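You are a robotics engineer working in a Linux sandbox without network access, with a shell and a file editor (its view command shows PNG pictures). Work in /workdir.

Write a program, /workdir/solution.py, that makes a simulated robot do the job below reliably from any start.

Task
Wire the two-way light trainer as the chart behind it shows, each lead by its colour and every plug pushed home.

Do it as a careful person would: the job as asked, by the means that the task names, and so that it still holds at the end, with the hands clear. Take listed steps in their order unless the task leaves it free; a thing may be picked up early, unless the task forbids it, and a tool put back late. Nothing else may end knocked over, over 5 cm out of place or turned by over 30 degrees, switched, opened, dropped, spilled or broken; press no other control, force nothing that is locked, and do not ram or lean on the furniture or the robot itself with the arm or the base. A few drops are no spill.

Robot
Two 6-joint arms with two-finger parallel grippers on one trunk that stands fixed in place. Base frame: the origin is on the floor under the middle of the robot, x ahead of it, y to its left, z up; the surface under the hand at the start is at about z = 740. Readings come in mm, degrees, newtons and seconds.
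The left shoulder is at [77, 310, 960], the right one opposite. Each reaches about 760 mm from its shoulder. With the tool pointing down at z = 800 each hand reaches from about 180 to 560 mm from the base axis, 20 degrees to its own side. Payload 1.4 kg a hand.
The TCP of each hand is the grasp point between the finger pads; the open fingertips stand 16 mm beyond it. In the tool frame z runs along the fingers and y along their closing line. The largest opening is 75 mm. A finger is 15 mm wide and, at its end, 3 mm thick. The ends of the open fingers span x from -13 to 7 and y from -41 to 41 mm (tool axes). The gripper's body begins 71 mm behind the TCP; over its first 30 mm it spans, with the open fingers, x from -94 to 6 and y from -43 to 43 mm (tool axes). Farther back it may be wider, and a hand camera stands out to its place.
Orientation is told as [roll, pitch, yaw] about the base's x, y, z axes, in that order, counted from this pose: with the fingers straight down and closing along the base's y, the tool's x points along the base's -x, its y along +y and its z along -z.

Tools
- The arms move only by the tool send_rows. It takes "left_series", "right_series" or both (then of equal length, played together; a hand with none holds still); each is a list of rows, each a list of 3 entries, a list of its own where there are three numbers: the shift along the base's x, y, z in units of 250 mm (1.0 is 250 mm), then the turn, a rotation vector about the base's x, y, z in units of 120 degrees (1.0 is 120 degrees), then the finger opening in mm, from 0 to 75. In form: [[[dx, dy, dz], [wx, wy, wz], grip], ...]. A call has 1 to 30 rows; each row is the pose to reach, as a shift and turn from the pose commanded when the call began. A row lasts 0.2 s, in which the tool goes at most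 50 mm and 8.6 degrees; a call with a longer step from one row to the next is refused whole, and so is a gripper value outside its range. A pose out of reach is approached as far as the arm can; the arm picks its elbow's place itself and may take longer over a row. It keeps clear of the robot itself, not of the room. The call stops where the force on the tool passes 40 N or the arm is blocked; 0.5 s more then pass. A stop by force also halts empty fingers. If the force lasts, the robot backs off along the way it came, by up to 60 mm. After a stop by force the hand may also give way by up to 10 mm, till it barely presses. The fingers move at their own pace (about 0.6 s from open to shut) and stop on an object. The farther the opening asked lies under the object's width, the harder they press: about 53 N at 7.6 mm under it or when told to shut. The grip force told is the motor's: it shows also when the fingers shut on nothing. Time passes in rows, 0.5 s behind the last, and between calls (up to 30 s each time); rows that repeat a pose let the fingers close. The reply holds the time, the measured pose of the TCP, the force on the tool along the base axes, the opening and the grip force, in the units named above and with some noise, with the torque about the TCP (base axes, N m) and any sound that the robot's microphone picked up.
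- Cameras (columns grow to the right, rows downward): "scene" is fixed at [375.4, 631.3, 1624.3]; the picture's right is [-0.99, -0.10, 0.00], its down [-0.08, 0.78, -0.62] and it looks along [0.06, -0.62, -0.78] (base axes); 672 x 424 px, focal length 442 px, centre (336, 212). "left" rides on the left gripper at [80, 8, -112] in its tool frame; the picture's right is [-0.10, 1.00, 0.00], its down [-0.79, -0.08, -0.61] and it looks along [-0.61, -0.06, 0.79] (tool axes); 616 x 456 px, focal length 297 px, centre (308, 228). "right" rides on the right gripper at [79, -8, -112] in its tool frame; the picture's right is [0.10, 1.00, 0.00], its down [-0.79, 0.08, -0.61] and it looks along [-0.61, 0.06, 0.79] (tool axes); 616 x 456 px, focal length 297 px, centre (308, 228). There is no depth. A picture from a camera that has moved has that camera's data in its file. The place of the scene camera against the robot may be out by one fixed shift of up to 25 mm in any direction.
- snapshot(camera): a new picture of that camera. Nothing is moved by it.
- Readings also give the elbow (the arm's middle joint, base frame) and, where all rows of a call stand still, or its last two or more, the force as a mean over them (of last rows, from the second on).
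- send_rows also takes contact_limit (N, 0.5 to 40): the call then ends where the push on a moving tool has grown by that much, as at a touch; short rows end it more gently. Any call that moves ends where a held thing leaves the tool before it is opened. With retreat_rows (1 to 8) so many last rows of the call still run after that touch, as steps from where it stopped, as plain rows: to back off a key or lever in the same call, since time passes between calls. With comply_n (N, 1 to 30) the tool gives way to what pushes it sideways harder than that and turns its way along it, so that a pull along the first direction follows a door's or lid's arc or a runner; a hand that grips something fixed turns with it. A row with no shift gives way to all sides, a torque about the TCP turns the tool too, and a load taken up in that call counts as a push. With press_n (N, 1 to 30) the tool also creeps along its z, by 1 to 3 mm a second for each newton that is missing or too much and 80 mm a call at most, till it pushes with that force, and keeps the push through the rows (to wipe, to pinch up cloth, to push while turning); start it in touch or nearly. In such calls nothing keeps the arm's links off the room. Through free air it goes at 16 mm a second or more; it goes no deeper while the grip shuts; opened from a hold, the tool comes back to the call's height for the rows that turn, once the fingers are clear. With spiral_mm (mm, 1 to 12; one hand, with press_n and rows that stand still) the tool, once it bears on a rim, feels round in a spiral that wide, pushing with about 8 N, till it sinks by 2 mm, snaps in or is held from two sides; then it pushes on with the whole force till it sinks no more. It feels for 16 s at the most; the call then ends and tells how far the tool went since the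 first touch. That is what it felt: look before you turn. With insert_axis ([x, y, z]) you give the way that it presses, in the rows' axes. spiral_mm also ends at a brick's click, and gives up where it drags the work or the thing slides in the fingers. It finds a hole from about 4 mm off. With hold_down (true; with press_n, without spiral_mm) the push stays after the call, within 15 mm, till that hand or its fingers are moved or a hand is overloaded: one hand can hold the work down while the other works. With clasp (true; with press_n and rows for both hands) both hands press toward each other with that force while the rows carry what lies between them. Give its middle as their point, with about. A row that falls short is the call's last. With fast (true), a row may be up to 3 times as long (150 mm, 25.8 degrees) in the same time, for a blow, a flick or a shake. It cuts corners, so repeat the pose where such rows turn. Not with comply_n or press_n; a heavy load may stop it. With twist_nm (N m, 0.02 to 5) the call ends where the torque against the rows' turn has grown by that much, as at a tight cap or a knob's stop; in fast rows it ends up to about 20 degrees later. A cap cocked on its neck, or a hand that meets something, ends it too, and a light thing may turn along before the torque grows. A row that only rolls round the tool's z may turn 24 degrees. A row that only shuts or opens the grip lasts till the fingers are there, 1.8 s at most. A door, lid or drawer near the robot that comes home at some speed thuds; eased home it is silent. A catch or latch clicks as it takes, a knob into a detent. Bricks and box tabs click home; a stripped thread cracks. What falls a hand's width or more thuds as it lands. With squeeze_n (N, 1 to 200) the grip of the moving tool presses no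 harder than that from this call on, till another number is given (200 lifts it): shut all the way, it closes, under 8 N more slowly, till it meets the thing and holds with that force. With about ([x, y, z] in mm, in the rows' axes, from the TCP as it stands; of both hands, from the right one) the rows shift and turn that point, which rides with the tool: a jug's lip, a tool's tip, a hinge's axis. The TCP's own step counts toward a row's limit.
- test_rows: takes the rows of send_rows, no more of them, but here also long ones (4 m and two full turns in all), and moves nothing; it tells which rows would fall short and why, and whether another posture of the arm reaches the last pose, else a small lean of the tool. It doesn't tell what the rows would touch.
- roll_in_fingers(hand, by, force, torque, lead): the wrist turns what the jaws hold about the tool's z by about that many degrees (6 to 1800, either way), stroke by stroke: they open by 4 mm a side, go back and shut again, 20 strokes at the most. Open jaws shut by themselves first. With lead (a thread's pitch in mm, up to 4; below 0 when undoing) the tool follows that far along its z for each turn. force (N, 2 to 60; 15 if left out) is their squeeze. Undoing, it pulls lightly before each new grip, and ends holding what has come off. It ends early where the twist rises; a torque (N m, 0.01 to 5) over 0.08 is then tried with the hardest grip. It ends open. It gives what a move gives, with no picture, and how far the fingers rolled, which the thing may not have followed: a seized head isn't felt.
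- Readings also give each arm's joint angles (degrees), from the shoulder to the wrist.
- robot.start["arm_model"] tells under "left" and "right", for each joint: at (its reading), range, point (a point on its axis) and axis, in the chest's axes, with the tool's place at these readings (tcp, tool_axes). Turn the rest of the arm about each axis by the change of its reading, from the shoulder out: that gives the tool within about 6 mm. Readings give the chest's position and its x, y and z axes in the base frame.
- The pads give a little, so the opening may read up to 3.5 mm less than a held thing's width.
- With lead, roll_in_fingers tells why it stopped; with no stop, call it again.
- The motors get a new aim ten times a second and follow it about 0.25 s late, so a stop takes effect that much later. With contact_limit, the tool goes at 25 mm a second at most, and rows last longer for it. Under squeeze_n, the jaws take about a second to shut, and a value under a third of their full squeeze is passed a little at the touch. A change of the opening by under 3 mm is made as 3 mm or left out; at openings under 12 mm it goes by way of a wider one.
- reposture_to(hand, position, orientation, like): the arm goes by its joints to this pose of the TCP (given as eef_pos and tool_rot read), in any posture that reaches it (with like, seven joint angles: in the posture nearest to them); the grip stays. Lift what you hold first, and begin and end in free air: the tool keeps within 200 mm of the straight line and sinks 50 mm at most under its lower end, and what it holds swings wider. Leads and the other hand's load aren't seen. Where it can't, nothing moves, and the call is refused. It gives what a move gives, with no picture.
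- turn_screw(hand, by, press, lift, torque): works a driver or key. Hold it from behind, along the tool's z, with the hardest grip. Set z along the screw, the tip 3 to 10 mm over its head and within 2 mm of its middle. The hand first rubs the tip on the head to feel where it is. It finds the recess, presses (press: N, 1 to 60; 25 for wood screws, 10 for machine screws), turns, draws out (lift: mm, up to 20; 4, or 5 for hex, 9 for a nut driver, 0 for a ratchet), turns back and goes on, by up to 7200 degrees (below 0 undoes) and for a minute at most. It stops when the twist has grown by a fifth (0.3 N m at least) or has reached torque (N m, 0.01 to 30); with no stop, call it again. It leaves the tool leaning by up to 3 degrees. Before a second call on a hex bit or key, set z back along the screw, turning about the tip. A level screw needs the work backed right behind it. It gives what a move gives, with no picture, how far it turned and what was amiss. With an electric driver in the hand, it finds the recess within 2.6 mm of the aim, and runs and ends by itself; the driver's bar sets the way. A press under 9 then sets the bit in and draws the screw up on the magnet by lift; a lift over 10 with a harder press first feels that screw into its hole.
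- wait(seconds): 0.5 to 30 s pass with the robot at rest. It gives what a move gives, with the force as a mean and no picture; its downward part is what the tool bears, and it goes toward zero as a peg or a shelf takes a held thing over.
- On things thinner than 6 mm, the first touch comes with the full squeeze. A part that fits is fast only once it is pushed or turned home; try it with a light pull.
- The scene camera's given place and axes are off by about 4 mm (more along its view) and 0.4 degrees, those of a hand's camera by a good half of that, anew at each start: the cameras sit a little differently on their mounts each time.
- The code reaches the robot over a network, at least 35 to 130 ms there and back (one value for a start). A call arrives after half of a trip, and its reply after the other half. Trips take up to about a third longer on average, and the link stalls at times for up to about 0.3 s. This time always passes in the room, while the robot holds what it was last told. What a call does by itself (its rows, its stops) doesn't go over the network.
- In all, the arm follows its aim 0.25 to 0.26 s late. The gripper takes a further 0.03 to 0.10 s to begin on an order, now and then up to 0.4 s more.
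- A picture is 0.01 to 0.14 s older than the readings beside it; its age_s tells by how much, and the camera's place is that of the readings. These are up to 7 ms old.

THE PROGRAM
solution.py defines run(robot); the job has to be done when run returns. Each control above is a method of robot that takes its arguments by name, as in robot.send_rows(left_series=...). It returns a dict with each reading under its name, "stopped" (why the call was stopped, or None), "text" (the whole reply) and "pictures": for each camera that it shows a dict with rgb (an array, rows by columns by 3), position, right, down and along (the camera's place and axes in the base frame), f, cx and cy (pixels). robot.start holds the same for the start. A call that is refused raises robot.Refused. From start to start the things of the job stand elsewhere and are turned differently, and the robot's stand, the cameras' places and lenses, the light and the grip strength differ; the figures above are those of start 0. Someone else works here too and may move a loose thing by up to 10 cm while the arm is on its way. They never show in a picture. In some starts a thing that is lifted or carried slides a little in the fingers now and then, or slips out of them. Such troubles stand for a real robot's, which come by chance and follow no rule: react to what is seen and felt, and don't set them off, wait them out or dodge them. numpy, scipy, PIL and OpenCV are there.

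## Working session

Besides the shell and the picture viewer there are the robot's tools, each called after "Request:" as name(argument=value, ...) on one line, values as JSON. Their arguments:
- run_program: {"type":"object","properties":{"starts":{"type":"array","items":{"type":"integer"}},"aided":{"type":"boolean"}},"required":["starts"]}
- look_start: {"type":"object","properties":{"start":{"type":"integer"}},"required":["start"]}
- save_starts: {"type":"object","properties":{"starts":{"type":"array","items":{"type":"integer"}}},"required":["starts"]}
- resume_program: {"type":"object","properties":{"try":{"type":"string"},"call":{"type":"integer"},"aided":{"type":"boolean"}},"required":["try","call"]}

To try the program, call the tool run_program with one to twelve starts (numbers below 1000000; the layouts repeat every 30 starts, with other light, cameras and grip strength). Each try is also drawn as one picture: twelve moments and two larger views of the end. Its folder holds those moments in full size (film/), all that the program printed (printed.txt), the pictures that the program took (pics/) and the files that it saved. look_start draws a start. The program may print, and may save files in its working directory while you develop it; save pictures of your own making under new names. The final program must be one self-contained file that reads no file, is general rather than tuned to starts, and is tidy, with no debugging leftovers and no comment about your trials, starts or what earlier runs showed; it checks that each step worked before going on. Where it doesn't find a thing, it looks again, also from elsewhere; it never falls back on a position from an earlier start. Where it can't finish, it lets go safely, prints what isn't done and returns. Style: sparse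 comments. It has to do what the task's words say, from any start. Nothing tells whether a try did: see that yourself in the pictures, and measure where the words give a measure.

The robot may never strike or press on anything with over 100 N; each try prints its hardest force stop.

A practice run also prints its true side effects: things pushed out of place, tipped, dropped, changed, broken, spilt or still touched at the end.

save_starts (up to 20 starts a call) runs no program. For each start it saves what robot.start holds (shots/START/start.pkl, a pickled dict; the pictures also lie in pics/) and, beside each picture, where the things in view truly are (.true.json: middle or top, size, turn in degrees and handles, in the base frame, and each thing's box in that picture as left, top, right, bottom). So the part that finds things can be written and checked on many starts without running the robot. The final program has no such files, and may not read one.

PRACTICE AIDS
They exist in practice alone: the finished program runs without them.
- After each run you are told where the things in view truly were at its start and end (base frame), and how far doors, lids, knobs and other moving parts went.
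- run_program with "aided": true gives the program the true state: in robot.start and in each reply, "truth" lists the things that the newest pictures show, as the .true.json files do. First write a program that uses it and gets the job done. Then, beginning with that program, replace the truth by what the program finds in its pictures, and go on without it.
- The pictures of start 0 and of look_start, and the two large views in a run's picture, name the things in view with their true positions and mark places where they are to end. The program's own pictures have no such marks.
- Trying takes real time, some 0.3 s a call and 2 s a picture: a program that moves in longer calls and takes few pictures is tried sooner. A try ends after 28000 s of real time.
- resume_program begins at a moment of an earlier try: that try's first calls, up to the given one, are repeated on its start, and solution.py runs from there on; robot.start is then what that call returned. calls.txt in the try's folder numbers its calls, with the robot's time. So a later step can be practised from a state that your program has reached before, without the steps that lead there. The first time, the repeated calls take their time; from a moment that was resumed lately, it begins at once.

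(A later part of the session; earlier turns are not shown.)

```bash
cd /workdir/dev && cat p7_job.py
```

```text
CARRY, TRANSIT = TABLE + 120, TABLE + 155
SEATED_SOLIDS = (PLUG_BODY, PLUG_TAIL)
WIGGLE = np.array([(0, 0), (1, 0), (1, 0), (0, 0), (-1, 0), (-1, 0), (0, 0), (0, 1), (0, 1), (0, 0), (0, -1), (0, -1), (0, 0)])
PECKS = (((0, 0), (0, 0), (0, -2.5), (0, 2.5)), ((0, 0), (0, 0), (-2.5, 0), (2.5, 0), (0, -5), (0, 5)))
ZONES = np.array([(100, 370, 0), (-85, 330, 0), (-85, 110, 0), (-85, -110, 0), (-85, -330, 0), (100, -370, 0)])

Choice = collections.namedtuple('Choice', 'rank doubt plug plan socket')


def colour_of(socket):
    return next(colour for colour in CHART if socket in CHART[colour])


def round_the_corner(x, y):
    """Stops, in the trainer frame, on the way from a point out into the lane before the panel."""
    if x > -50 and abs(y) > 250:
        side = np.sign(y) * max(abs(y), 335)
        return [(x, side), (LANE + 20, side)]
    return [(LANE + 20, y)] if x > -70 else []


class Job(Rig):
    def __init__(self, robot):
        super().__init__(robot)
        self.panel, self.calibration = Panel(), Calibration(self.arms)
        self.seated, self.loose, self.far_socket, self.crossings = {}, {}, {}, set()
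        self.known = {colour: [] for colour in CHART}
        self.planner, self.busy = Planner(self.calibration, self.seated), None

    @property
    def trainer(self):
        return self.calibration.trainer

    def local(self, pose):
        return self.trainer.inv()(pose.p)

    def seated_solids(self):
        return [at_socket(socket, HOME)(solid) for socket in self.seated for solid in SEATED_SOLIDS]

    def rise(self, arm, height):
        tool = arm.tool()
        if tool.p[2] > height - 20:
            return []
        return [arm.solve(pose) for pose in [tool.moved([0, 0, 25])] if arm.leeway(pose) > 0] + [arm.over(tool, height)]

    def park(self, arm):
        azimuth = 35 * arm.sign
        place = arm.base + rot_z(azimuth) @ [230, 0, 90]
        if norm(arm.tool().p - place) > 40:
            self.move(arm, *self.rise(arm, TRANSIT), arm.near(place, azimuth, 0), straight=False)

    def travel(self, arm, goal):
        """Brings an empty hand over the top of things to a joint goal."""
        if self.busy is not arm:
            self.park(self.arms[1 - self.arms.index(arm)])
            self.busy = arm
        tool, goals = arm.tool(goal), []
        if norm((tool.p - arm.tool().p)[:2]) > 30 or np.abs(goal - arm.q)[5] > 25:
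            goals = self.rise(arm, TRANSIT)
            if tool.p[2] < TRANSIT - 20:
                goals.append(arm.over(tool, TRANSIT))
        self.move(arm, *goals, goal, straight=False)

    def sight(self, view, held=()):
        """Matches the panel; returns the trainer's pose as it stands to this arm just now."""
        guess = view.camera.seen_from(self.trainer)
        guesses, reach = [guess], (14, 14)
        if self.calibration.count(view.arm) < 2:
            guesses, reach = [guess.at(Pose(guess.pose.p + [dx, 0, 0], rot([0, pitch, yaw]) @ guess.pose.R))
                              for dx in (-25, 0, 25) for pitch in (-2, 2) for yaw in (-5, 0, 5)], (90, 40)
        camera, matched, share, covariance = self.panel.locate(view, guesses, reach, self.seated_solids() + list(held))
        dbg('  sight', view.n, view.arm.side, matched, int(100 * share), camera.pose(Calibration.AHEAD) - guess.pose(Calibration.AHEAD), rotvec(camera.pose.R @ guess.pose.R.T))  #DBG
        view.entry['sight'] = (camera.pose.p, camera.pose.R, matched, share)  #DBG
        if matched < 30 or share < 0.65:
            return None
        self.calibration.add_sighting(view, camera.pose, covariance)
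        return view.camera.pose @ camera.pose.inv()

    def trainer_guesses(self):
        def suggested(pictures):
            found = [f for p in pictures for f in yellow_labels(np.asarray(p[0]), p[1])]
            return [pose for _, pose in sorted(found, key=lambda f: f[0])]

        pictures = self.robot.start['pictures']
        for names in (['scene'], SIDES):
            yield from suggested([(pictures[n]['rgb'], stated_camera(pictures[n])) for n in names])
        for arm in self.arms:
            for azimuth in (-40, 0, 40):
                self.travel(arm, arm.near(arm.base + rot_z(azimuth) @ [300, 0, 110], azimuth, 15))
                view = self.look(arm)
                yield from suggested([(view.rgb, view.camera)])

    def calibrate(self, arm):
        middle = np.clip(self.trainer.inv()(arm.base)[1] - 230 * arm.sign, -170, 170)
        views = [View(arm, self.robot.start['pictures'][arm.side])]
        for x, y, z, yaw, tilt, roll in ((-140, 20, 100, -10, 12, 0), (-150, -80, 75, 10, 25, 10), (-120, 110, 110, -45, 15, -10),
                                         (-140, -30, 130, -5, 0, -12), (-100, -40, 60, 0, 25, 0), (-150, 60, 80, 25, 20, 0)):
            p = self.trainer([x, middle + y * arm.sign, z])
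            self.travel(arm, arm.near(p, self.trainer.yaw + yaw * arm.sign, tilt, roll * arm.sign))
            views.append(self.look(arm))
            shift = fingertip_shift(arm, views)
            if shift is not None and not self.calibration.count(arm):
                arm.mount_shift = shift
            dbg('  shift', shift)  #DBG
            self.sight(views[-1])
            if self.calibration.count(arm) >= 5 or len(views) > 3 and not self.calibration.count(arm):
                break
        dbg('calibrated', arm.side, self.calibration.place, arm.errors)  #DBG
        return self.calibration.count(arm) >= 2

    def survey(self):
        for guess in self.trainer_guesses():
            self.calibration.place, self.calibration.records = np.r_[guess.p, guess.yaw], []
            lane = self.trainer([[LANE, y, 0] for y in range(-270, 271, 30)])
            self.planner.arms = [arm for arm in self.arms if norm(lane - arm.base).min() < 580 and self.calibrate(arm)]
            if self.planner.arms:
                for zone in self.zones():
                    self.inspect(zone, CHART)
                self.crossings = {(short, long) for short in SHORT for long in LONG for plug in self.plugs(short, 0.35)
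                                  if self.planner.table.touches(short, plug, long)}
                return
        raise Setback('the trainer was not found')

    def zones(self, anchor=None):
        start = self.busy.tool().p if anchor is None else self.trainer(cord_root(anchor))
        return sorted(self.trainer(ZONES), key=lambda zone: norm(zone - start))

    def scan(self, arm):
        view = self.look(arm)
        self.view = view  #DBG
        hidden = [self.trainer(solid) for solid in TRAINER_SOLIDS + self.seated_solids()]
        return TableScan(view.rgb, view.camera, view.free, hidden)

    def plugs_in(self, scan, colour, centre, radius):  #DBG
        found, view = scan.plugs(colour, centre, radius), self.view  #DBG
        show = lambda p: str(np.r_[self.local(p)[:2], wrap(p.yaw - self.trainer.yaw)].round().astype(int).tolist()).replace(' ', '')  #DBG
        true = [lying(*(np.array(t['centre']) - 8 * rot_z(t['yaw'] + 90)[:, 0])[:2], t['yaw'] + 90) for t in view.truth or [] if t['name'] == colour + ' plug' and t['centre'][2] < 770]  #DBG
        dbg('  scan', view.n, colour, *[f'{p.score:.2f}/{p.dirt:.2f}@{show(p.pose)}' for p in found], *(['true'] if true else []), *map(show, true))  #DBG
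        view.entry.setdefault('scans', []).append((colour, centre, radius, [(p.score, p.pose.p, p.pose.yaw) for p in found]))  #DBG
        return found  #DBG

    def inspect(self, point, colours=()):
        """Looks down on a part of the table, and brings the map and the known plugs up to date."""
        point, yaw = np.r_[point[:2], TABLE + HALF], self.trainer.yaw
        arm = min(self.planner.arms, key=lambda a: norm(point - a.base) - 120 * (a is self.busy))
        arm.grip = 50
        self.travel(arm, arm.near(np.r_[point[:2], TRANSIT] - 15 * direction(yaw), yaw, 0))
        scan, new = self.scan(arm), []
        self.planner.table.update(scan, self.trainer)
        for colour in colours:
            found = [plug for plug in self.plugs_in(scan, colour, point, 180) if self.plausible(colour, plug.pose)]
            self.known[colour] = found + [
                old for old in self.known[colour] if all(norm(old.pose.p - plug.pose.p) > 25 for plug in found)
                and not (np.abs(old.pose.p - point).max() < 160 and scan.sees(old.pose.p[None, None]))]
            new += found
        return new

    def anchor(self, colour):
        return next((socket for socket in CHART[colour] if socket in self.seated), None)

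    def wired(self, colour):
        return set(CHART[colour]) <= set(self.seated)

    def plausible(self, colour, pose):
        place, anchor = self.local(pose), self.anchor(colour)
        return (place[0] > TABLE_EDGE - 10 and abs(place[1]) < 520
                and (anchor is None or norm(place - cord_root(anchor)) < CORD_LENGTH[colour] + 50))

    def plugs(self, colour, score=0.5):
        return [self.trainer.inv() @ plug.pose for plug in self.known[colour] if plug.score > score]

    def forget(self, colour, pose):
        self.known[colour] = [plug for plug in self.known[colour] if norm(plug.pose.p - pose.p) > 12]

    def openings(self, colour, plug):
        """The sockets that a plug may go to, with costs. A long lead gets no loop if its inner plug takes the near one."""
        sockets = [socket for socket in CHART[colour] if socket not in self.seated]
        if len(sockets) == 1 or colour in SHORT:
            return [(socket, 0) for socket in sockets]
        pin = self.trainer.R.T @ max(self.known[colour], key=lambda other: other.score).pose.R[:, 0]
        far = self.far_socket.setdefault(colour, max(sockets, key=lambda socket: SOCKET_Y[socket] * pin[1]))
        x, y, _ = np.transpose([self.local(plug.pose)] + [other.p for other in self.plugs(colour)])
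        way = x + 0.3 * np.abs(y - SOCKET_Y[far])
        return [(far, 12)] if way[0] < way.max() - 5 else [(sum(sockets) - far, 0)]

    def choose(self, colour, anchor):
        """The most promising known plug of a colour, with a socket and a plan for it."""
        choices, landings = [], {}
        for plug in self.known[colour]:
            doubt = 60 * ramp(plug.score, 0.56, 0.3) + 70 * max(0, plug.dirt - 0.08)
            for socket, extra in self.openings(colour, plug):
                plan = self.planner.pick(plug.pose, socket)
                if anchor is None and colour in SHORT and plan.arm:
                    if (plan.arm, socket) not in landings:
                        twin = sum(CHART[colour]) - socket
                        landings[plan.arm, socket] = self.planner.landing(plan.arm, colour, SOCKET_Y[socket], twin)[0]
                    extra = min(landings[plan.arm, socket], 40) / 2
                choices.append(Choice(min(plan.cost, 85) + doubt + extra + 50 * (plug.score < 0.45), doubt, plug, plan, socket))
        return min(choices, key=lambda choice: choice.rank, default=None)

    def find(self, colour, anchor):
        """Looks at the most promising plug, or else further afield, till the choice rests on a new picture."""
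        zones, new = self.zones(anchor), []
        for _ in range(14):
            choice = self.choose(colour, anchor)
            if choice and not any(choice.plug is plug for plug in new):
                self.forget(colour, choice.plug.pose)
                new += self.inspect(choice.plug.pose.p, [colour])
            elif zones and (not choice or choice.plug.score < 0.45 or not choice.plan.arm):
                new += self.inspect(zones.pop(0), [colour])
            else:
                return choice
        return None

    def grasp(self, plan, locate, shut):
        """Shuts the fingers on a thing on the table, after a last look from close by; returns where along it they are."""
        arm, target = plan.arm, plan.target
        grasp = target.inv() @ plan.tool
        self.planner.failures.append(plan)
        self.travel(arm, arm.over(plan.tool, plan.tool.p[2] + 70))
        for _ in range(3):
            self.move(arm, arm.solve((target @ grasp).moved([0, 0, 26])), step=25)
            target = locate(self.scan(arm), target)
            if target is None:
                raise Setback('the lead is not where it was')
            gap = self.set_down(arm, target @ grasp)
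            dbg('  touch', target.inv()(arm.tool().p) - grasp.p, 'gap', gap, 'F', arm.force)  #DBG
            if gap > 6.5:
                raise Setback('the fingers stand on something')
            # Where the table is lower than expected, the thing lies further off than it seemed.
            along = target.inv()(arm.tool()([2, 0, 16]) + 1.2 * min(gap, 2) * direction(hand_angles(arm.tool().R)[0]))[0]
            if gap < 3:
                self.calibration.add_touch(arm)
            if gap > -2.5:
                break
        self.planner.table.age()
        self.set_grip(arm, shut)
        dbg('  grip', arm.opening)  #DBG
        self.check_held(arm)
        return along

    def set_down(self, arm, tool):
        """Lowers the fingertips gently onto the table; returns how far above it they seem to be."""
        high, low = arm.solve(tool.moved([0, 0, 22])), arm.solve(tool)
        lag = self.creep(arm, high, low, 2.5)
        if self.drive(arm, [low + lag + (high - low) * height / 22 for height in (16, 10, 5, 0, -5, -9)]):
            raise Setback('the hand met something on its way down')
        return arm.tool()(fingertips(arm.opening))[:, 2].min() - TABLE

    def pick(self, colour, plan):
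        """Grips a lying plug; returns the tool's pose in the plug's frame."""
        def locate(scan, near):
            beyond = 2 * direction(heading(near.p - scan.camera.pose.p))
            return next((plug.pose.moved(beyond) for plug in self.plugs_in(scan, colour, near.p, 36)
                         if norm(plug.pose.p - near.p) < 16 and abs(wrap(plug.pose.yaw - near.yaw)) < 20), None)

        arm = plan.arm
        arm.grip, arm.load = OPEN + 0.15 * abs(plan.skew), 9.5
        along = self.grasp(plan, locate, 0)
        self.forget(colour, plan.target)
        return grasp_poses(plan.turn, plan.tilt, 0, along, SHUT)

    def tug(self, colour, tug):
        """Draws a plug into the open by its cord."""
        arm = tug.arm
        arm.grip, arm.load = PINCH + tug.skew ** 2 / 250, 1.6
        self.grasp(tug, lambda scan, near: scan.cord(colour, near), 1)
        if arm.opening > 6.5:
            raise Setback('there is more than the cord between the fingers')
        self.known[colour].insert(0, Plug(0.7, tug.spot, 0))
        slackened = tug.goal.moved(10 * direction(heading(tug.target.p - tug.goal.p)))
        self.tow(arm, *[arm.solve(pose) for pose in (arm.tool().moved([0, 0, 25]), tug.goal.moved([0, 0, 25]), slackened)])
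        self.let_go(arm)

    def lift(self, arm, hold, colour, anchor):
        """Raises a gripped plug a little and checks how it sits in the fingers."""
        tool = arm.tool()
        self.tow(arm, arm.near(tool.p + [0, 0, 45] + 10 * self.slack(tool, anchor), *hand_angles(tool.R)))
< truncated lines 281-341 >
...own[colour] = [Plug(0.7, rest, 0)]
        self.tow(arm, *self.between(arm, down[-1], self.staging(goal)))

    def film(self, arm):  #DBG
        if FILM:  #DBG
            truth = self.robot.snapshot(camera='scene').get('truth') or []  #DBG
            dbg('   film', self.local(arm.tool()), *[(t['name'][:3], self.trainer.inv()(np.array(t['centre'], float)).round().astype(int).tolist(), round(wrap(t['yaw'] + 90 - self.trainer.yaw))) for t in truth if t['name'] == self.colour + ' plug'])  #DBG

    def bring(self, arm, goal, colour, socket, anchor):
        if anchor is None and colour in SHORT:
            self.fly(arm, goal, colour, sum(CHART[colour]) - socket)
        else:
            self.carry(arm, goal, anchor)

    def lay_down(self, arm, hold, colour, socket, anchor, nearby=False):
        spot = self.planner.resting_place(arm, hold, colour, socket, anchor, nearby)
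        tool = spot @ hold
        if not nearby:
            self.bring(arm, tool, colour, socket, anchor)
        elif norm((tool.p - arm.tool().p)[:2]) < 100 and self.local(arm.tool())[0] < -50:
            self.tow(arm, arm.over(tool, max(arm.tool().p[2], tool.p[2] + 40)))
        else:
            self.carry(arm, tool, anchor)
        self.tow(arm, arm.solve(tool.moved([0, 0, 35])))
        self.set_down(arm, tool)
        self.known[colour].insert(0, Plug(1.0, arm.tool() @ hold.inv(), 0))
        self.let_go(arm)

    def let_go(self, arm):
        self.set_grip(arm, 25)
        self.move(arm, *self.rise(arm, arm.tool().p[2] + 70), step=20)

    def insert(self, way, colour):
        """Starts the held plug in its socket, trying round about where the pin meets the rim."""
        arm, above = way.arm, way.tool(-30, (0, 35))
        self.tow(arm, arm.over(above, above.p[2]), way.aim(-STANDOFF - 10))
        for offsets in PECKS:
            self.move(arm, way.aim(-STANDOFF), step=6)
            self.check_held(arm)
            view = self.look(arm)
            view.entry['hold'] = (way.hold.p, way.hold.R); view.entry['socket'] = way.socket; view.entry['colour'] = colour  #DBG
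            way.hold = self.sighted_hold(view, colour, way.hold)
            plug = self.trainer.inv() @ arm.tool() @ way.hold.inv()
            way.frame = self.sight(view, [plug(solid) for solid in SEATED_SOLIDS]) or self.trainer
            dbg('  seen', way.tip(), self.true_plug(view, way.socket))  #DBG
            for i, offset in enumerate(offsets):
                depth = self.peck(way, offset)
                if depth is None:
                    return
                if i == 0:
                    # Where the pin met the rim tells how far along the camera's line of sight the plug sits.
                    way.hold = Pose(np.clip(depth, -6, 6) * np.array([1, 0, -0.55])) @ way.hold
        raise Setback('the pin does not find the socket')

    def peck(self, way, offset):
        """Tries the pin once; returns None if it has gone in, or else the depth at which it was stopped."""
        arm, self.snapped = way.arm, False
        lag = self.creep(arm, way.aim(-9, 0, offset), way.aim(4, 0, offset), 1.2)
        goals = [way.aim(depth, 0, offset) for depth in (-6, -3, 0, 3, 6, 9)] + [way.aim(10, 2, offset)]
        stopped = self.drive(arm, goals + lag)
        met = way.tip()[0]
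        dbg('   met', offset, way.tip(), 'F', arm.force @ way.frame.R)  #DBG
        stopped = stopped or self.drive(arm, [way.aim(met + 7, force) + lag for force in (7, 11, 11)], step=25)
        tried = way.tip()[0]
        dbg('   tried', way.tip(), 'F', arm.force @ way.frame.R)  #DBG
        self.check_held(arm)
        if self.snapped or not stopped and tried - met > 5.4:
            return None
        self.look(arm)  #DBG
        self.drive(arm, [way.aim(0), way.aim(-STANDOFF - 4)], step=20)
        return tried - 3.7

    def shove(self, way):
        """Pushes ever harder, rocking the plug, till it snaps in; then eases off and returns its depth."""
        arm, most = way.arm, way.most_force()

        def rock(force, torque):
            stopped = self.drive(arm, [way.push(min(force, most), twist) for twist in torque * WIGGLE], step=25)
            dbg('   push', min(force, most), way.tip(), 'F', arm.force @ way.frame.R, torque, self.snapped)  #DBG
            return stopped

        stopped, force = None, 17
        for force, torque in () if self.snapped else ((17, 0.3), (22, 0.5), (27, 0.5)):
            stopped = rock(force, torque)
            if stopped or self.snapped or force > most:
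                break
        snapped = self.snapped
        if snapped and not stopped:
            rock(max(force + 2, 24), 0.4)
        depth = 2.5 + (HOME if snapped else min(way.tip()[0] - FLEX * norm(arm.force), HOME))
        self.drive(arm, [way.aim(depth + 2, min(5, norm(arm.force))), way.aim(depth)], DITHER, step=25)
        dbg('   eased', way.tip(), 'F', arm.force @ way.frame.R)  #DBG
        return self.shove(way) if self.snapped and not snapped else way.tip()[0]

    def press(self, way):
        """Pushes a started plug home and lets go of it; one that does not snap in is noted as loose."""
        arm, depth = way.arm, self.shove(way)
        if not self.snapped and depth < 7:
            self.drive(arm, [way.aim(-5), way.aim(-STANDOFF - 4)], step=15)
            raise Setback('the plug has not gone in')
        self.seated[way.socket] = colour_of(way.socket)
        if not self.snapped:
            self.loose[way.socket] = np.clip(depth - 2, 9, LATCH)
        self.let_go(arm)

    def press_again(self, socket):
        """Takes hold of a plug that is not yet home, with the hand leaning as far as it can for a harder push."""
        tilts = np.array([46, 38, 30, 22, 14, 6])
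        holds = grasp_poses(0, tilts, 0, 0 * tilts - 2, SHUT).moved([0, 0, -1.5])
        options = [(cost - tilts[i], arm, holds[i], roll) for arm in self.planner.arms
                   for i, (cost, roll) in enumerate(zip(*self.planner.socket_cost(arm, holds, socket)))]
        cost, arm, hold, roll = min(options, key=lambda option: option[0])
        if not np.isfinite(cost):
            raise Setback('no arm reaches the socket')
        way, depth = Approach(arm, self.trainer, hold, socket, roll), self.loose[socket]
        dbg('== again', socket, arm.side, cost, depth, way.most_force(), self.reply['clock'])  #DBG
        arm.grip, arm.load = OPEN, 9.5
        self.travel(arm, way.aim(depth, offset=(0, 30)))
        way.frame = self.sight(self.look(arm)) or self.trainer
        goals = [way.aim(depth, offset=(0, height)) for height in (22, 16, 10, 5, 0)]
        self.go(arm, goals[1:] + self.creep(arm, goals[0], goals[-1], 2.5))
        self.set_grip(arm, 0)
        self.look(arm)  #DBG
        del self.loose[socket]
        if not self.holding(arm):
            del self.seated[socket]
            raise Setback('the plug has left its socket')
        self.snapped = False
        self.shove(way)
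        self.let_go(arm)

    def true_plug(self, view, socket):  #DBG
        near = [t for t in view.truth or [] if 'plug' in t['name'] and norm(np.array(t['centre']) - view.arm.tool().p) < 35]  #DBG
        return [(np.round(self.trainer.inv()(np.array(t['centre'], float)) - [0, SOCKET_Y[socket], 0], 1).tolist(), round(wrap(t['yaw'] + 90 - self.trainer.yaw)), t['tilt']) for t in near]  #DBG

    def plug_in(self, colour, plan, socket, anchor):
        """Picks a plug up and puts it in its socket, or where it can be taken to there."""
        arm, hold = plan.arm, self.pick(colour, plan)
        try:
            hold = self.lift(arm, hold, colour, anchor)
            (cost,), (roll,) = self.planner.socket_cost(arm, hold[None], socket)
            if plan.turn or not plan.direct and cost >= RELAY or not np.isfinite(cost):
                return self.lay_down(arm, hold, colour, socket, anchor)
            way = Approach(arm, self.trainer, hold, socket, roll)
            self.bring(arm, way.tool(-STANDOFF), colour, socket, anchor)
            self.insert(way, colour)
            self.press(way)
        except Setback as setback:
            dbg('  setback with plug:', setback)  #DBG
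            if self.holding(arm):
                self.lay_down(arm, hold, colour, socket, anchor, nearby=True)
            raise
        self.planner.failures.clear()

    def advance(self, colour):
        """Takes one step towards seating a plug of a lead."""
        dbg('==', colour, self.reply['clock'], sorted(self.seated))  #DBG
        anchor = self.anchor(colour)
        if anchor is None and colour in SHORT and self.seated:
            middle = np.mean([SOCKET_Y[socket] for socket in CHART[colour]])
            points = self.trainer([[-90, middle + y, 0] for y in (-150, 150)])
            for point in sorted(points, key=lambda point: norm(point - self.busy.tool().p)):
                self.inspect(point)
        choice = self.find(colour, anchor)
        plan, doubt = (choice.plan, choice.doubt) if choice else (Plan(np.inf, np.inf), 0)
        if choice and plan.arm: dbg(' plan', colour, choice.socket, plan.arm.side, plan.cost, plan.risk, doubt, self.local(plan.target)[:2], wrap(plan.target.yaw - self.trainer.yaw), 'turn/tilt/roll/skew', plan.turn, plan.tilt, plan.roll, plan.skew, plan.direct)  #DBG
        if plan.risk + doubt > 32 + 12 * sum(isinstance(failed, Tug) for failed in self.planner.failures):
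            socket = choice.socket if choice else next(socket for socket in CHART[colour] if socket != anchor)
            tug = self.planner.tug(colour, socket, anchor, choice.plug.pose if choice and choice.plug.score > 0.4 else None)
            dbg(' tug', tug.cost, *([tug.arm.side, self.local(tug.target)[:2], self.local(tug.goal)[:2], self.local(tug.spot)[:2], wrap(tug.spot.yaw - self.trainer.yaw)] if tug.arm else []))  #DBG
            if tug.arm and tug.cost < plan.cost + doubt + 4:
                return self.tug(colour, tug)
        if not plan.arm:
            raise Lost('no plug within reach was found')
        self.plug_in(colour, plan, choice.socket, anchor)

    def recover(self):
        """Lets go of what is held, from low over the table where that is free, and draws the hand up."""
        arm = self.busy
        tool = arm.tool()
        x, y, _ = self.local(tool)
        if self.holding(arm) and tool.p[2] > TABLE + 35 and (-170 < x < -55 or x > -170 and abs(y) > 310):
            self.drive(arm, [arm.over(tool, TABLE + 28)], step=15)
        if arm.grip < 25:
            self.set_grip(arm, 25)
        self.drive(arm, self.rise(arm, TRANSIT) or [arm.cmd], step=20)
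        if norm(arm.force) < 5:
            arm.allow_for_lag()

    def attempt(self, step, *arguments):
        """Returns False where trying again at once is of no use."""
        try:
            step(*arguments)
        except Setback as setback:
            dbg('  SETBACK', setback)  #DBG
            self.recover()
            return not isinstance(setback, Lost)
        return True

    def review(self, sockets):
        """Measures how deep three plugs side by side sit, and notes those that are not home."""
        for x, z, tilt in ((-35, 88, 22), (-25, 100, 14)):
            tool = self.trainer @ Pose([x, SOCKET_Y[sockets[1]], z], hand_rotation(0, tilt))
            arm = max(self.planner.arms, key=lambda a: min(a.leeway(tool), 15) + (a is self.busy))
            arm.grip = 75
            self.travel(arm, arm.near(tool.p, *hand_angles(tool.R)))
            view = self.look(arm)
            frame = self.sight(view)
            if frame:
                for socket in set(sockets) & set(self.seated):
                    gap = plug_gap(view, frame, at_socket(socket, HOME), colour_of(socket))
                    dbg('  gap', socket, gap)  #DBG
                    self.loose.pop(socket, None)
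                    if gap > 0.75:
                        self.loose[socket] = HOME - gap
                return

    def in_the_way(self, short):
        """Whether a long lead would drag a short one along, and the short one can be wired without covering any."""
        ahead = [(SOCKET_Y[socket] - plug.p[1]) * np.sign(plug.R[1, 0])
                 for socket in CHART[short] for long in LONG if not self.wired(long) for plug in self.plugs(long)]
        return any((short, long) in self.crossings and not self.wired(long) for long in LONG) and min(ahead, default=99) > 15

    def urgency(self, colour):
        """Long leads come early, their near plugs first, as they would cover the others; the middle ones follow."""
        begun = self.anchor(colour) is not None
        if colour in SHORT:
            rank = 0 if begun else 1 if self.in_the_way(colour) else 5
            return rank, abs(sum(SOCKET_Y[socket] for socket in CHART[colour]))
        x, y, _ = np.transpose([plug.p for plug in self.plugs(colour)] or [(0, 600, 0)])
        crossed = any((short, colour) in self.crossings and not self.wired(short) for short in SHORT)
        return 2 if not begun and x.max() < -32 else 3 + crossed, np.abs(y).min()

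    def missing(self):
        return [socket for socket in range(12) if socket not in self.seated or socket in self.loose]

    def firm_up(self):
        for socket in list(self.loose):
            self.attempt(self.press_again, socket)

    def connect(self):
        self.planner.failures.clear()
        tries = dict.fromkeys(CHART, 9)
        while waiting := [colour for colour in CHART if tries[colour] and not self.wired(colour)]:
            colour = min(waiting, key=self.urgency)
            if ONLY and all(map(self.wired, ONLY)): return  #DBG
            self.colour = colour  #DBG
            tries[colour] = tries[colour] - 1 if self.attempt(self.advance, colour) else 0
            self.firm_up()

    def wire(self):
        self.survey()
        dbg('crossings', *self.crossings)  #DBG
        for _ in range(5):
            self.firm_up()
            self.connect()
            if ONLY: return  #DBG
            for first in range(0, 12, 3):
                self.attempt(self.review, range(first, first + 3))
            if not self.missing():
                return


def run(robot):
    job = Job(robot)
    try:
        job.attempt(job.wire)
        for arm in job.arms:
            job.attempt(job.park, arm)
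    except Exception:  #DBG
        print(traceback.format_exc().splitlines()[-1]); dbg(traceback.format_exc()[-(14 if job.reply["clock"] >= LIMIT else 1500):])  #DBG
    pickle.dump((LOG, {**robot.start, 'pictures': {k: {**p, 'rgb': None} for k, p in robot.start['pictures'].items()}}), open('log.pkl', 'wb'))  #DBG
    import resource; dbg('END', job.reply['clock'], job.missing(), 'MB', resource.getrusage(0).ru_maxrss // 1024, 'cpu', time.process_time())  #DBG
    missing = [f'{colour} to socket {socket + 1}' for colour in CHART for socket in CHART[colour] if socket in job.missing()]
    print('Not done: ' + ', '.join(missing) if missing else 'All plugs are home.')
```

```bash
cd /workdir/dev && sed -n 275,345p p7_job.py
```

```text
        self.let_go(arm)

    def lift(self, arm, hold, colour, anchor):
        """Raises a gripped plug a little and checks how it sits in the fingers."""
        tool = arm.tool()
        self.tow(arm, arm.near(tool.p + [0, 0, 45] + 10 * self.slack(tool, anchor), *hand_angles(tool.R)))
        view = self.look(arm)
        view.entry['hold'] = (hold.p, hold.R); view.entry['colour'] = colour  #DBG
        dbg('  lifted', view.n, arm.opening, 'stray', [int(100 * cover(view, c, hold)) for c in strangers(colour)])  #DBG
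        if arm.opening > 12.8:
            raise Setback('the grip is not clean')
        if abs(hand_angles(hold.R)[0]) > 90:
            return hold
        # The cord of a finished lead may ride along between the fingers.
        if any(cover(view, other, hold) > 0.07 for other in strangers(colour) if not self.wired(other)):
            raise Setback('another cord is between the fingers')
        return self.sighted_hold(view, colour, hold)

    def sighted_hold(self, view, colour, hold):
        hold, change, quality = fit_hold(view, colour, hold, np.array([2.5, 0.8, 2.5]))
        dbg('   hold', change, int(100 * quality))  #DBG
        return hold

    def slack(self, tool, anchor):
        """The way in which a lead with one plug in its socket slackens."""
        if anchor is None:
            return np.zeros(3)
        return direction(heading(self.trainer(cord_root(anchor)) - tool.p))

    def staging(self, goal):
        """The pose in the lane from which a held plug is lowered to a goal."""
        x, y, _ = self.local(goal)
        return Pose(np.r_[self.trainer([min(x, LANE + 20), y, 0])[:2], CARRY], goal.R)

    def carry(self, arm, goal, anchor):
        """Brings the held plug round the trainer's corner and along its front, to above a pose."""
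        tool, last = arm.tool(), self.staging(goal)
        here = self.trainer.inv()(tool.p + 20 * self.slack(tool, anchor))[:2]
        stops = [self.trainer([x, y, 0]) for x, y in [here, *round_the_corner(*here)]]
        if norm((last.p - stops[-1])[:2]) > 150:
            stops.append(0.4 * stops[-1] + 0.6 * last.p)
        yaw, tilt, _ = hand_angles(tool.R)
        self.tow(arm, *[arm.near(np.r_[stop[:2], CARRY], yaw, tilt) for stop in stops], arm.over(last, CARRY))

    def between(self, arm, a, b):
        """Joint goals along the straight way from one pose to another."""
        first, turn = hand_angles(a.R), wrap(hand_angles(b.R) - hand_angles(a.R))
        return [arm.near(a.p + (b.p - a.p) * s, *(first + turn * s)) for s in (1 / 3, 2 / 3, 1)]

    def fly(self, arm, goal, colour, socket):
        """Carries a short lead through the air, and lays its dangling plug in the open on the way down to a goal."""
        cost, spot, rest = self.planner.landing(arm, colour, self.local(goal)[1], socket)
        dbg('  landing', cost, self.local(rest)[:2], wrap(spot.yaw - self.trainer.yaw))  #DBG
        if cost > 500:
            return self.carry(arm, goal, None)
        tool, pin, onward = arm.tool(), spot([PIN, 0, 0]), -spot.R[:, 0]
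        start = next((plug.pose([PIN, 0, 0]) for plug in self.known[colour] if norm(plug.pose.p - tool.p) < 130), tool.p)
        self.tow(arm, *self.between(arm, tool, aloft(arm, start)))
        stops = [aloft(arm, self.trainer([x, y, 0])) for x, y in round_the_corner(*self.trainer.inv()(start)[:2])[-1:]]
        across = stops + [aloft(arm, pin - 25 * onward)]
        down = [aloft(arm, pin + ahead * onward, TABLE + HANG - ahead) for ahead in (-25, 25, 80)]
        for poses in (across, down):
            self.film(arm)  #DBG
            self.move(arm, *evenly([arm.cmd] + [arm.over(pose, pose.p[2]) for pose in poses]))
            self.check_held(arm)
        self.film(arm)  #DBG
        self.known[colour] = [Plug(0.7, rest, 0)]
        self.tow(arm, *self.between(arm, down[-1], self.staging(goal)))

    def film(self, arm):  #DBG
        if FILM:  #DBG
```

```bash
cd /workdir/dev && cat p5_move.py p6_plan.py
```

```text
# A dying swing, which lets the joints settle in the middle of their friction.
DITHER = np.outer((-0.7, 0.6, -0.5, 0.4, -0.3, 0.15, 0.0), STICTION * [1, 1.35, -1, 1, 1, 1])
STRAIN = np.array([2.5, 3.2, 3.2, 5.5, 5.5, 6.0])


def glide(arm, start, goal, step=44.0, straight=True):
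    """Tool poses from one joint vector to another, turning as the joints would."""
    a, b, count = arm.fk(start), arm.fk(goal), 1
    while True:
        poses = []
        for s in np.linspace(0, 1, count + 1):
            pose, line = arm.fk(start + (goal - start) * s), a.p + (b.p - a.p) * s
            poses.append(Pose(line if straight else np.r_[pose.p[:2], line[2]], pose.R))
        worst = max(max(norm(u.p - v.p) / step, norm(rotvec(u.R @ v.R.T)) / 7.8) for u, v in zip(poses, poses[1:]))
        if worst <= 1:
            return poses[1:]
        count = max(count + 1, int(count * worst))


def route(arm, goals, **manner):
    return [pose for start, goal in zip(goals, goals[1:]) for pose in glide(arm, start, goal, **manner)]


def evenly(goals):
    """Joint goals along the same way, smoothed so that a dangling plug does not start to swing."""
    way = np.r_[0, np.cumsum(norm(np.diff(goals, axis=0)) + 1e-6)]
    steps = np.linspace(0, way[-1], int(np.clip(way[-1] / 2.5, 8, 25)))
    path = np.array([np.interp(steps, way, angles) for angles in np.transpose(goals)]).T
    return uniform_filter1d(np.pad(path, ((3, 3), (0, 0)), 'edge'), 6, axis=0, mode='nearest')[1:]


class Rig:
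    """Moves the arms and takes pictures."""

    def __init__(self, robot):
        self.robot = robot
        self.arms = [Arm(robot.start, side) for side in SIDES]
        self.snapped = False
        self.reply = robot.start  #DBG

    def play(self, arm, path):
        """Plays a list of tool poses; returns why it stopped, or None."""
        while path:
            turns = [rotvec(pose.R @ arm.aim.R.T) for pose in path[:30]]
            turns = list(itertools.takewhile(lambda turn: norm(turn) < 150, turns))
            rows = [[((pose.p - arm.aim.p) / 250).tolist(), (turn / 120).tolist(), float(arm.grip)]
                    for pose, turn in zip(path, turns)]
            reply = self.robot.send_rows(**{arm.side + '_series': rows})
            self.reply = reply  #DBG
            arm.read(reply)
            self.snapped |= 'snap' in str(reply.get('heard'))
            short = 'out of reach' in reply['text'] and norm(arm.force) < 6
            if 'out of reach' in reply['text']: dbg('  !! short', [l for l in reply['text'].splitlines() if 'out of reach' in l][0][55:160], [f.name for f in traceback.extract_stack()[-5:-1]])  #DBG
            arm.aim = arm.fk(arm.q) if reply['stopped'] or short else path[len(rows) - 1]
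            arm.cmd, path = arm.joints_of(arm.aim, arm.q), path[len(rows):]
            LOG.append(('move', dict(side=arm.side, q=arm.q, cmd=arm.cmd, text=reply['text'] if reply['stopped'] or reply.get('heard') else '', clock=reply['clock'], F=arm.force, opening=arm.opening, n=len(rows), by=[f.name for f in traceback.extract_stack()[-4:-1]])))  #DBG
            if reply['stopped'] or reply.get('heard'): dbg('  !!', reply['clock'], str(reply['stopped'])[:90], reply.get('heard'))  #DBG
            if reply['stopped']:
                return reply['stopped']
            if reply['clock'] > LIMIT: raise TimeoutError  #DBG
        return None

    def drive(self, arm, goals, then=(), **manner):
        """Goes through joint goals, which may lie beyond what the hand touches, and then through offsets."""
        return self.play(arm, route(arm, [arm.cmd, *goals], **manner) + route(arm, [goals[-1], *(goals[-1] + d for d in then)]))

    def held_back(self, arm, force):
        stretch = np.interp(arm.q[2], (30, 70), (1, 0))
        return (norm(arm.force) > force + 3.5 * stretch and (np.abs(arm.cmd - arm.q) > STRAIN * (1 + 1.6 * stretch)).any()
                or norm(arm.aim.p - arm.fk(arm.q).p) > 32)

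    def go(self, arm, goals, **manner):
        """A move that is meant to touch nothing; returns how far the joints then lag."""
        stopped = self.drive(arm, goals, **manner)
        if stopped:
            raise Setback(stopped)
        if np.abs(arm.cmd - arm.q).max() > 3: dbg('  !! lag', arm.cmd - arm.q, 'q', arm.q, 'F', arm.force)  #DBG
        if self.held_back(arm, 6):
            self.drive(arm, [arm.q])
            raise Setback('the hand is held back')
        return arm.cmd - arm.q

    def move(self, arm, *goals, **manner):
        if goals:
            self.go(arm, goals, **manner)
            arm.allow_for_lag()

    def creep(self, arm, near, goal, within):
        """Comes up to near with each joint already turning towards goal; returns their lag, which then stays the same."""
        way, line = np.sign(goal - near), arm.fk(goal).p - arm.fk(near).p
        run, lag = way * np.maximum(0.6 * np.abs(goal - near) + STICTION, 2.8 * STICTION), 0.7 * way * STICTION
        for i in range(4):
            lag = self.go(arm, [near + lag - share * run for share in (1, 1, 0.75, 0.5, 0.25, 0)], step=20)
            off = norm(np.cross(arm.fk(arm.q).p - arm.fk(near).p, line)) / norm(line)
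            if i and off < within + 3 * (i == 3):
                dbg('    crept', i + 1, arm.fk(arm.q).p - arm.fk(near).p)  #DBG
                return lag
        raise Setback('the hand does not come into line')

    def tow(self, arm, *goals):
        """Moves what is held in short stages, and backs off if a lead holds it back."""
        path = route(arm, [arm.cmd, *goals], step=29)
        while path:
            back, count = arm.cmd, 2 + sum(norm(pose.p - arm.aim.p) < 62 for pose in path[2:5])
            stopped, path = self.play(arm, path[:count]), path[count:]
            self.check_held(arm)
            if stopped or self.held_back(arm, 4):
                dbg('  !! caught', arm.cmd - arm.q, 'F', arm.force)  #DBG
                self.drive(arm, [back])
                raise Setback('a lead is caught')

    def holding(self, arm):
        return arm.grip < 2 and arm.opening > arm.load

    def check_held(self, arm):
        if not self.holding(arm):
            raise Setback('the fingers are empty')

    def set_grip(self, arm, opening):
        arm.grip = opening
        self.play(arm, [arm.aim])

    def look(self, arm):
        reply = self.robot.snapshot(camera=arm.side)
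        view = View(arm, reply['pictures'][arm.side])
        view.truth = reply.get('truth')  #DBG
        self.n = getattr(self, 'n', 0) + 1; view.n = self.n  #DBG
        view.entry = dict(n=self.n, side=arm.side, picture={**reply['pictures'][arm.side], 'rgb': None}, truth=view.truth, opening=arm.opening, errors=arm.errors.copy(), shift=arm.mount_shift.copy(), q=view.q, place=self.calibration.place.copy(), seated=dict(self.seated), clock=self.reply['clock'], by=[f.name for f in traceback.extract_stack() if f.name not in ('scan', 'look')][-1])  #DBG
        LOG.append(('snap', view.entry))  #DBG
        return view


OPEN, SHUT, PINCH = 26.0, 11.2, 18.0
STANDOFF = 14.0
FLEX = 0.4
RELAY = 25.0
LANE = -115.0
# A short lead hangs this far below the hand that holds one of its plugs.
HANG = 368.0
ALOFT = TABLE + HANG + 70
CAMERA_SOLID = corners((60, 100), (-30, 30), (-92, -135))
MOTOR_SOLID = corners((5, -90), (-55, 55), (-100, -200))
# Room that is better left alone: the chart behind the trainer and the bench to its sides.
SOFT_SOLIDS = [corners((200, 450), (-330, 330), (-40, 300)), corners((-190, 450), (540, 900), (-40, 30)),
               corners((-190, 450), (-900, -560), (-40, 30))]

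Plan = collections.namedtuple('Plan', 'cost risk arm target tool turn tilt roll skew direct', defaults=[None] * 8)
Tug = collections.namedtuple('Tug', 'cost arm target tool skew goal spot roll', defaults=[None] * 6 + [0])


def hand_points(opening):
    return np.unique([a + (b - a) * s for solid in gripper_solids(opening) + [CAMERA_SOLID, MOTOR_SOLID]
                      for a, b in itertools.combinations(solid, 2) if norm(a - b) > 10
                      for s in (0, 0.25, 0.5, 0.75, 1)], axis=0)


def clearance(tools, points, solids):
    points = tools(points).astype(np.float32)
    low, high, least = points.min(1), points.max(1), np.full(len(points), 99.0)
    for solid in solids:
        a, b = np.float32(solid.min(0)), np.float32(solid.max(0))
        close = ((low < b + 15) & (high > a - 15)).all(1)
        gap = np.maximum(a - points[close], points[close] - b)
        least[close] = np.minimum(least[close], (norm(np.maximum(gap, 0)) + np.minimum(gap.max(-1), 0)).min(-1))
    return least


def grasp_poses(turn, tilt, roll, along, opening):
    """Tool poses in the frame of a lying plug, with the fingertips on the table."""
    R = hand_rotation(0, tilt, roll)
    z = -HALF - (R @ fingertips(opening).T)[..., 2, :].min(-1)
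    hand = Pose(np.stack([-(R @ [2, 0, 16])[..., 0], -z * R[..., 2, 1] / R[..., 1, 1], z], -1), R)
    return Pose(np.multiply.outer(along, [1, 0, 0]), rot_z(turn)) @ hand


def at_socket(socket, depth, R=np.eye(3), offset=(0, 0)):
    """A plug's pose in the trainer frame, with the tip of its pin at that depth."""
    return Pose([depth, SOCKET_Y[socket] + offset[0], offset[1]], R) @ Pose([-PIN, 0, 0])


def cord_root(socket):
    return np.array([-50.0, SOCKET_Y[socket], 0])


def spots_at(points, yaw):
    """Poses of lying plugs in the trainer frame."""
    return lying(points[..., 0], points[..., 1], yaw, -SOCKET_HEIGHT)


def aloft(arm, points, height=ALOFT):
    """Tool poses, high up, from which a held lead hangs over these points."""
    way = (points - arm.base) * [1, 1, 0]
    yaw = heading(way)
    return Pose(points * [1, 1, 0] + 22 * direction(yaw) + [0, 0, height],
                hand_rotation(yaw, np.interp(norm(way), (280, 600), (47, 77))))


class Planner:
    """Chooses arms, grasps and places to lay a plug down. Costs are on one scale; 30 is a doubtful step."""

    def __init__(self, calibration, seated):
        self.calibration, self.seated = calibration, seated
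        self.arms, self.table, self.failures = calibration.arms, TableMap(), []
        self.turn, self.skew, self.roll, self.tilt, self.along = np.array(list(itertools.product(
            (0, 180), (0, 10, -10, 20, -20, 30, -30), (0, 8, -8, 16, -16), (25, 16, 34, 6, 42), (-3, -7))), float).T
        self.grasps = grasp_poses(self.turn + self.skew, self.tilt, self.roll, self.along * (1 - np.abs(self.skew) / 30), OPEN)
        self.holds = grasp_poses(0, self.tilt[:10], 0, self.along[:10], SHUT)
        self.style = (0.2 * np.abs(self.tilt - 32) + 0.2 * np.abs(self.roll) + self.roll ** 2 / 50 + self.turn / 40
                      + 2 * np.maximum(0, self.tilt + np.abs(self.roll) / 2 - 41)
                      + 0.1 * np.abs(self.skew) + self.skew ** 2 / 100 - 0.3 * (self.along + 3))
        self.open_hand, self.shut_hand = hand_points(OPEN), hand_points(SHUT)

    @property
    def trainer(self):
        return self.calibration.trainer

    def solids(self):
        return TRAINER_SOLIDS + [corners((-44, 0), SOCKET_Y[s] + np.array([-7, 7]), (-7, 7)) for s in self.seated]

    def table_cost(self, arm, tools):
        """The cost of putting the open hand at each of these poses; infinite where it cannot go."""
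        leeway = np.minimum(arm.leeway(tools), arm.leeway(tools.moved([0, 0, 25])))
        cost, reached = np.full(len(leeway), np.inf), leeway > 1
        if reached.any():
            local = self.trainer.inv() @ tools[reached]
            cords = [corners((-80, -44), SOCKET_Y[s] + np.array([-15, 15]), (-30, 4)) for s in self.seated]
            hard = clearance(local, self.open_hand, self.solids())
            soft = clearance(local, self.open_hand, SOFT_SOLIDS + cords)
            cost[reached] = np.where(hard < 3, np.inf, 5 * ramp(leeway[reached], 10, 0) + 12 * ramp(hard, 14, 3)
                                     + 15 * ramp(soft, 5, -30))
        return cost

    def socket_cost(self, arm, holds, socket):
        """For each way of holding a plug, the cost of pushing it home and the best roll about its pin."""
        rolls, costs = np.array([0, 12, -12, 24, -24]), []
        for roll in rolls:
            home, before = [at_socket(socket, depth, about(0, roll)) @ holds for depth in (HOME, -STANDOFF - 6)]
            leeway = np.minimum(arm.leeway(self.trainer @ home, 10), arm.leeway(self.trainer @ before, 3))
            room = clearance(home, self.shut_hand, TRAINER_SOLIDS)
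            costs.append(np.where((leeway < 0) | (room < 0), np.inf,
                                  abs(roll) / 6 + roll ** 2 / 144 + 8 * ramp(leeway, 15, 0) + 10 * ramp(room, 4, 0)))
        return np.min(costs, 0), rolls[np.argmin(costs, 0)]

    def past_failures(self, point, skew=0, roll=0):
        return sum(8 + 12 * ramp(np.abs(skew - failed.skew) + np.abs(roll - failed.roll), 25, 0)
                   for failed in self.failures if norm(failed.target.p - point) < 15)

    def pick(self, plug, socket):
        """The best way to pick a plug up: straight for its socket, or else to lay it down better."""
        tools, best = plug @ self.grasps, Plan(np.inf, np.inf)
        style = self.style + self.past_failures(plug.p, self.skew, self.roll)
        for arm in self.arms:
            onward = np.minimum(np.resize(self.socket_cost(arm, self.holds, socket)[0], len(style)) + self.turn, RELAY)
            cost = style + onward + 1e4 * (arm.leeway(tools) < 1)
            for batch in np.array_split(np.argsort(cost), 20):
                if cost[batch[0]] > min(best.cost, 1e3):
                    break
                total = cost[batch] + self.table_cost(arm, tools[batch])
                if total.min() < best.cost:
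                    i = batch[total.argmin()]
                    best = Plan(total.min(), total.min() - onward[i], arm, plug, tools[i], self.turn[i], self.tilt[i],
                                self.roll[i], self.skew[i], onward[i] < RELAY)
        return best

    def clutter(self, spots, colour, doubt):
        footprint = spots(corners(np.linspace(-20 - doubt, 26 + doubt, 18), np.linspace(-18 - doubt, 18 + doubt, 16), (0,)))
        return 1 - np.minimum(self.table.at('wood', footprint) + self.table.at(colour, footprint), 1).mean(1)

    def best_spots(self, spots, cost, colour, socket, doubt=0.0):
        """Which of these places suit a plug that is to be taken on to a socket; returns them with their costs."""
        cost, tools = cost + 80 * self.clutter(spots, colour, doubt), self.trainer @ spots @ self.grasps[0]
        takers = [(arm, min(self.socket_cost(arm, self.holds[:1], socket)[0][0], RELAY)) for arm in self.arms]
        best = np.argsort(cost + np.min([extra + 45 * (arm.leeway(tools) < 1) for arm, extra in takers], 0))[:200]
        return best, cost[best] + np.min([extra + np.minimum(self.table_cost(arm, tools[best]), 45)
                                          for arm, extra in takers], 0)

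    def resting_place(self, arm, hold, colour, socket, anchor, nearby):
        """Where to lay a held plug so that some arm can take it from there to its socket."""
        grid = corners(np.arange(-140, -50, 12), np.arange(-378, 379, 18), np.arange(-120, 121, 20))
        spots = spots_at(grid, grid[:, 2])
        cord, tools = spots([[-55, 0, 0]])[:, 0], self.trainer @ spots @ hold
        cost = (0.02 * np.abs(grid[:, 2]) + 0.01 * np.abs(grid[:, 1] - SOCKET_Y[socket]) + 10 * ramp(cord[:, 0], -165, -200)
                + 1e3 * (arm.leeway(tools) < 1))
        if anchor is not None:
            cost += np.maximum(0, norm(cord - cord_root(anchor)) + 130 - CORD_LENGTH[colour]) / 2
        if nearby:
            cost += 0.15 * np.abs(norm((tools.p - arm.tool().p)[:, :2]) - 45)
        best, cost = self.best_spots(spots, cost, colour, socket)
        cost += self.table_cost(arm, tools[best])
        if cost.min() > 500:
            raise Setback('there is no place to lay the plug down')
        dbg('  rest', cost.min(), grid[best[cost.argmin()]])  #DBG
        return self.trainer @ spots[best[cost.argmin()]]

    def landing(self, arm, colour, y, socket):
        """Where to let the dangling twin down while the held plug is brought to y: the cost, the aim and where it ends."""
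        grid = corners(np.arange(-130, -53, 8), np.r_[-230:-89:10, 90:231:10], (0,))
        spots = spots_at(grid + [0, y, 0], heading(grid - [LANE, 0, 0]))
        # It hangs back towards the robot, and is dragged along where the cord runs out.
        drag = np.outer(np.clip(grid[:, 1], -140, 140) - grid[:, 1], [0, 0.6, 0])
        rests = spots.moved(drag + [-20, 0, 0])
        cost = (20 * (grid[:, 1] * (SOCKET_Y[socket] - y) < 0) + 0.03 * (230 - np.abs(grid[:, 1]))
                + 10 * ramp(grid[:, 0], -105, -135) + 40 * self.clutter(rests.moved(drag), colour, 8)
                + 1e3 * (arm.leeway(aloft(arm, (self.trainer @ spots @ Pose([PIN, 0, 0])).p)) < 2))
        best, cost = self.best_spots(rests, cost, colour, socket, 10)
        i = best[cost.argmin()]
        return cost.min(), self.trainer @ spots[i], self.trainer @ rests[i]

    def traces(self, colour, anchor, plug):
        """Guesses at a free plug's cord: points from the plug's end on, the length of cord up to each, and a cost."""
        if plug is not None:
            path = self.table.trace(colour, plug([-TAIL, 0, 0]), plug.yaw + 180, 270)
            yield path, 5.0 * np.arange(len(path)), 0
        if anchor is not None:
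            path = self.table.trace(colour, cord_root(anchor), 180, CORD_LENGTH[colour])
            yield path[::-1], CORD_LENGTH[colour] - 10 - 5.0 * np.arange(len(path))[::-1], 0
        for lump in self.table.lumps(colour)[:4]:
            if plug is None or norm(lump - plug.p) > 25:
                path = self.table.trace(colour, lump, np.arange(0, 360, 20), 200)
                yield path, 5.0 * np.arange(len(path)) - TAIL, 25

    def pinches(self, colour, anchor, path, lengths, doubt):
        """The clearest points of a traced cord, each with the best way to pinch it."""
        cords, lengths = spots_at(path[2:-2], heading(path[:-4] - path[4:]))[::3], lengths[2:-2:3]
        core, flanks = [cords(corners(np.arange(-12, 13, 2), ys, (0,))) for ys in ((0,), (-13, -10, -7, 7, 10, 13))]
        raised = (anchor is not None) & (CORD_LENGTH[colour] - lengths < 105)
        costs = (30 * (1 - self.table.at(colour, core).mean(1)) + 90 * (1 - self.table.at('wood', flanks).mean(1))
                 + lengths / 20 + 1e3 * (raised | (lengths < 20)) + [self.past_failures(p) for p in self.trainer(cords.p)])
        turn, skew, tilt = corners((0, 180), (0, 22, -22, 44, -44, 58, -58), (8, 20, 32, 42)).T
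        grasps = grasp_poses(turn + skew, tilt, 0, 0 * turn, PINCH)
        for i in np.argsort(costs)[:12]:
            tools = self.trainer @ cords[i] @ grasps
            for arm in self.arms:
                cost = costs[i] + self.table_cost(arm, tools) + skew ** 2 / 100 + tilt / 10
                if cost.min() < 100:
                    best = cost.argmin()
                    yield Tug(cost[best] + doubt, arm, self.trainer @ cords[i], tools[best], skew[best]), lengths[i]

    def drag(self, pinch, length, end, colour, socket, anchor):
        """Adds to a pinch the goal that leaves the trailing plug, now at end, in the best place."""
        start = self.trainer.inv()(pinch.target.p)
        turn, far, _ = corners(np.arange(0, 360, 12), np.arange(30, 331, 20), (0,)).T
        shifts = far[:, None] * direction(turn)
        goals = start + shifts
        pull = (goals - end) * [1, 1, 0]
        moved = norm(pull) - length - TAIL
        line = end + np.linspace(0.1, 1, 16)[:, None, None] * pull
        barred = (((line[..., 0] > -4) & (line[..., 0] < 106) & (np.abs(line[..., 1]) < 275)).any(0) | (moved < 35)
                  | (goals[:, 0] < TABLE_EDGE + 30) | (goals[:, 0] > 160) | (np.abs(goals[:, 1]) > 490))
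        if anchor is not None:
            barred |= norm(goals - cord_root(anchor)) > CORD_LENGTH[colour] - length - 30
        tools = Pose(pinch.tool.p + shifts @ self.trainer.R.T + [0, 0, 10], np.tile(pinch.tool.R, (len(far), 1, 1)))
        cost = (0.12 * np.abs(wrap(heading(pull) - heading(start - end))) + far / 50
                + 1e3 * (barred | (pinch.arm.leeway(tools) < 1)))
        spots = spots_at(end + moved[:, None] * direction(heading(pull)), heading(-pull))
        best, cost = self.best_spots(spots, cost, colour, socket, 6)
        halfway = tools[best].moved((pinch.tool.p - tools[best].p) / 2 + [0, 0, 20])
        cost += (self.table_cost(pinch.arm, tools[best]) + self.table_cost(pinch.arm, halfway)) / 3
        i = best[cost.argmin()]
        return pinch._replace(cost=pinch.cost + cost.min(), goal=tools[i], spot=self.trainer @ spots[i])

    def tug(self, colour, socket, anchor, plug):
        """The best way to draw a plug into the open by its cord."""
        best, plug = Tug(500), plug and self.trainer.inv() @ plug
        for path, lengths, doubt in self.traces(colour, anchor, plug):
            if len(path) > 6:
                end = np.r_[path[0], 0] + (lengths[0] + TAIL) * direction(heading(path[0] - path[4]))
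                end = plug.p if plug and not doubt else end
                for pinch, length in sorted(self.pinches(colour, anchor, path, lengths, doubt), key=lambda p: p[0].cost):
                    if pinch.cost < best.cost:
                        best = min(best, self.drag(pinch, length, end, colour, socket, anchor), key=lambda t: t.cost)
        return best


class Approach:
    """A held plug in front of its socket."""

    def __init__(self, arm, frame, hold, socket, roll):
        self.arm, self.frame, self.hold, self.socket, self.roll = arm, frame, hold, socket, roll

    @property
    def pin(self):
        return self.hold.inv()([PIN, 0, 0])

    def tool(self, depth, offset=(0, 0)):
        return self.frame @ at_socket(self.socket, depth, about(0, self.roll), offset) @ self.hold

    def aim(self, depth, force=0.0, offset=(0, 0), torque=(0, 0)):
        """Joint goal that pushes with a force; it bears down a little, as the tip rises under load."""
        q = self.arm.solve(self.tool(depth, offset))
        return q + self.arm.give(q, self.frame.R @ [force, 0, -0.15 * force], self.pin, self.frame.R @ [0, *torque])

    def push(self, force, torque=(0, 0)):
        return self.aim(HOME + FLEX * force, force, torque=torque)

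    def tip(self):
        return (self.frame.inv() @ self.arm.tool())(self.pin) - [0, SOCKET_Y[self.socket], 0]

    def most_force(self):
        """The hardest push that the wrist bears in this posture."""
        return min(30, 26 / np.abs(self.aim(HOME, 1) - self.aim(HOME)).max())
```

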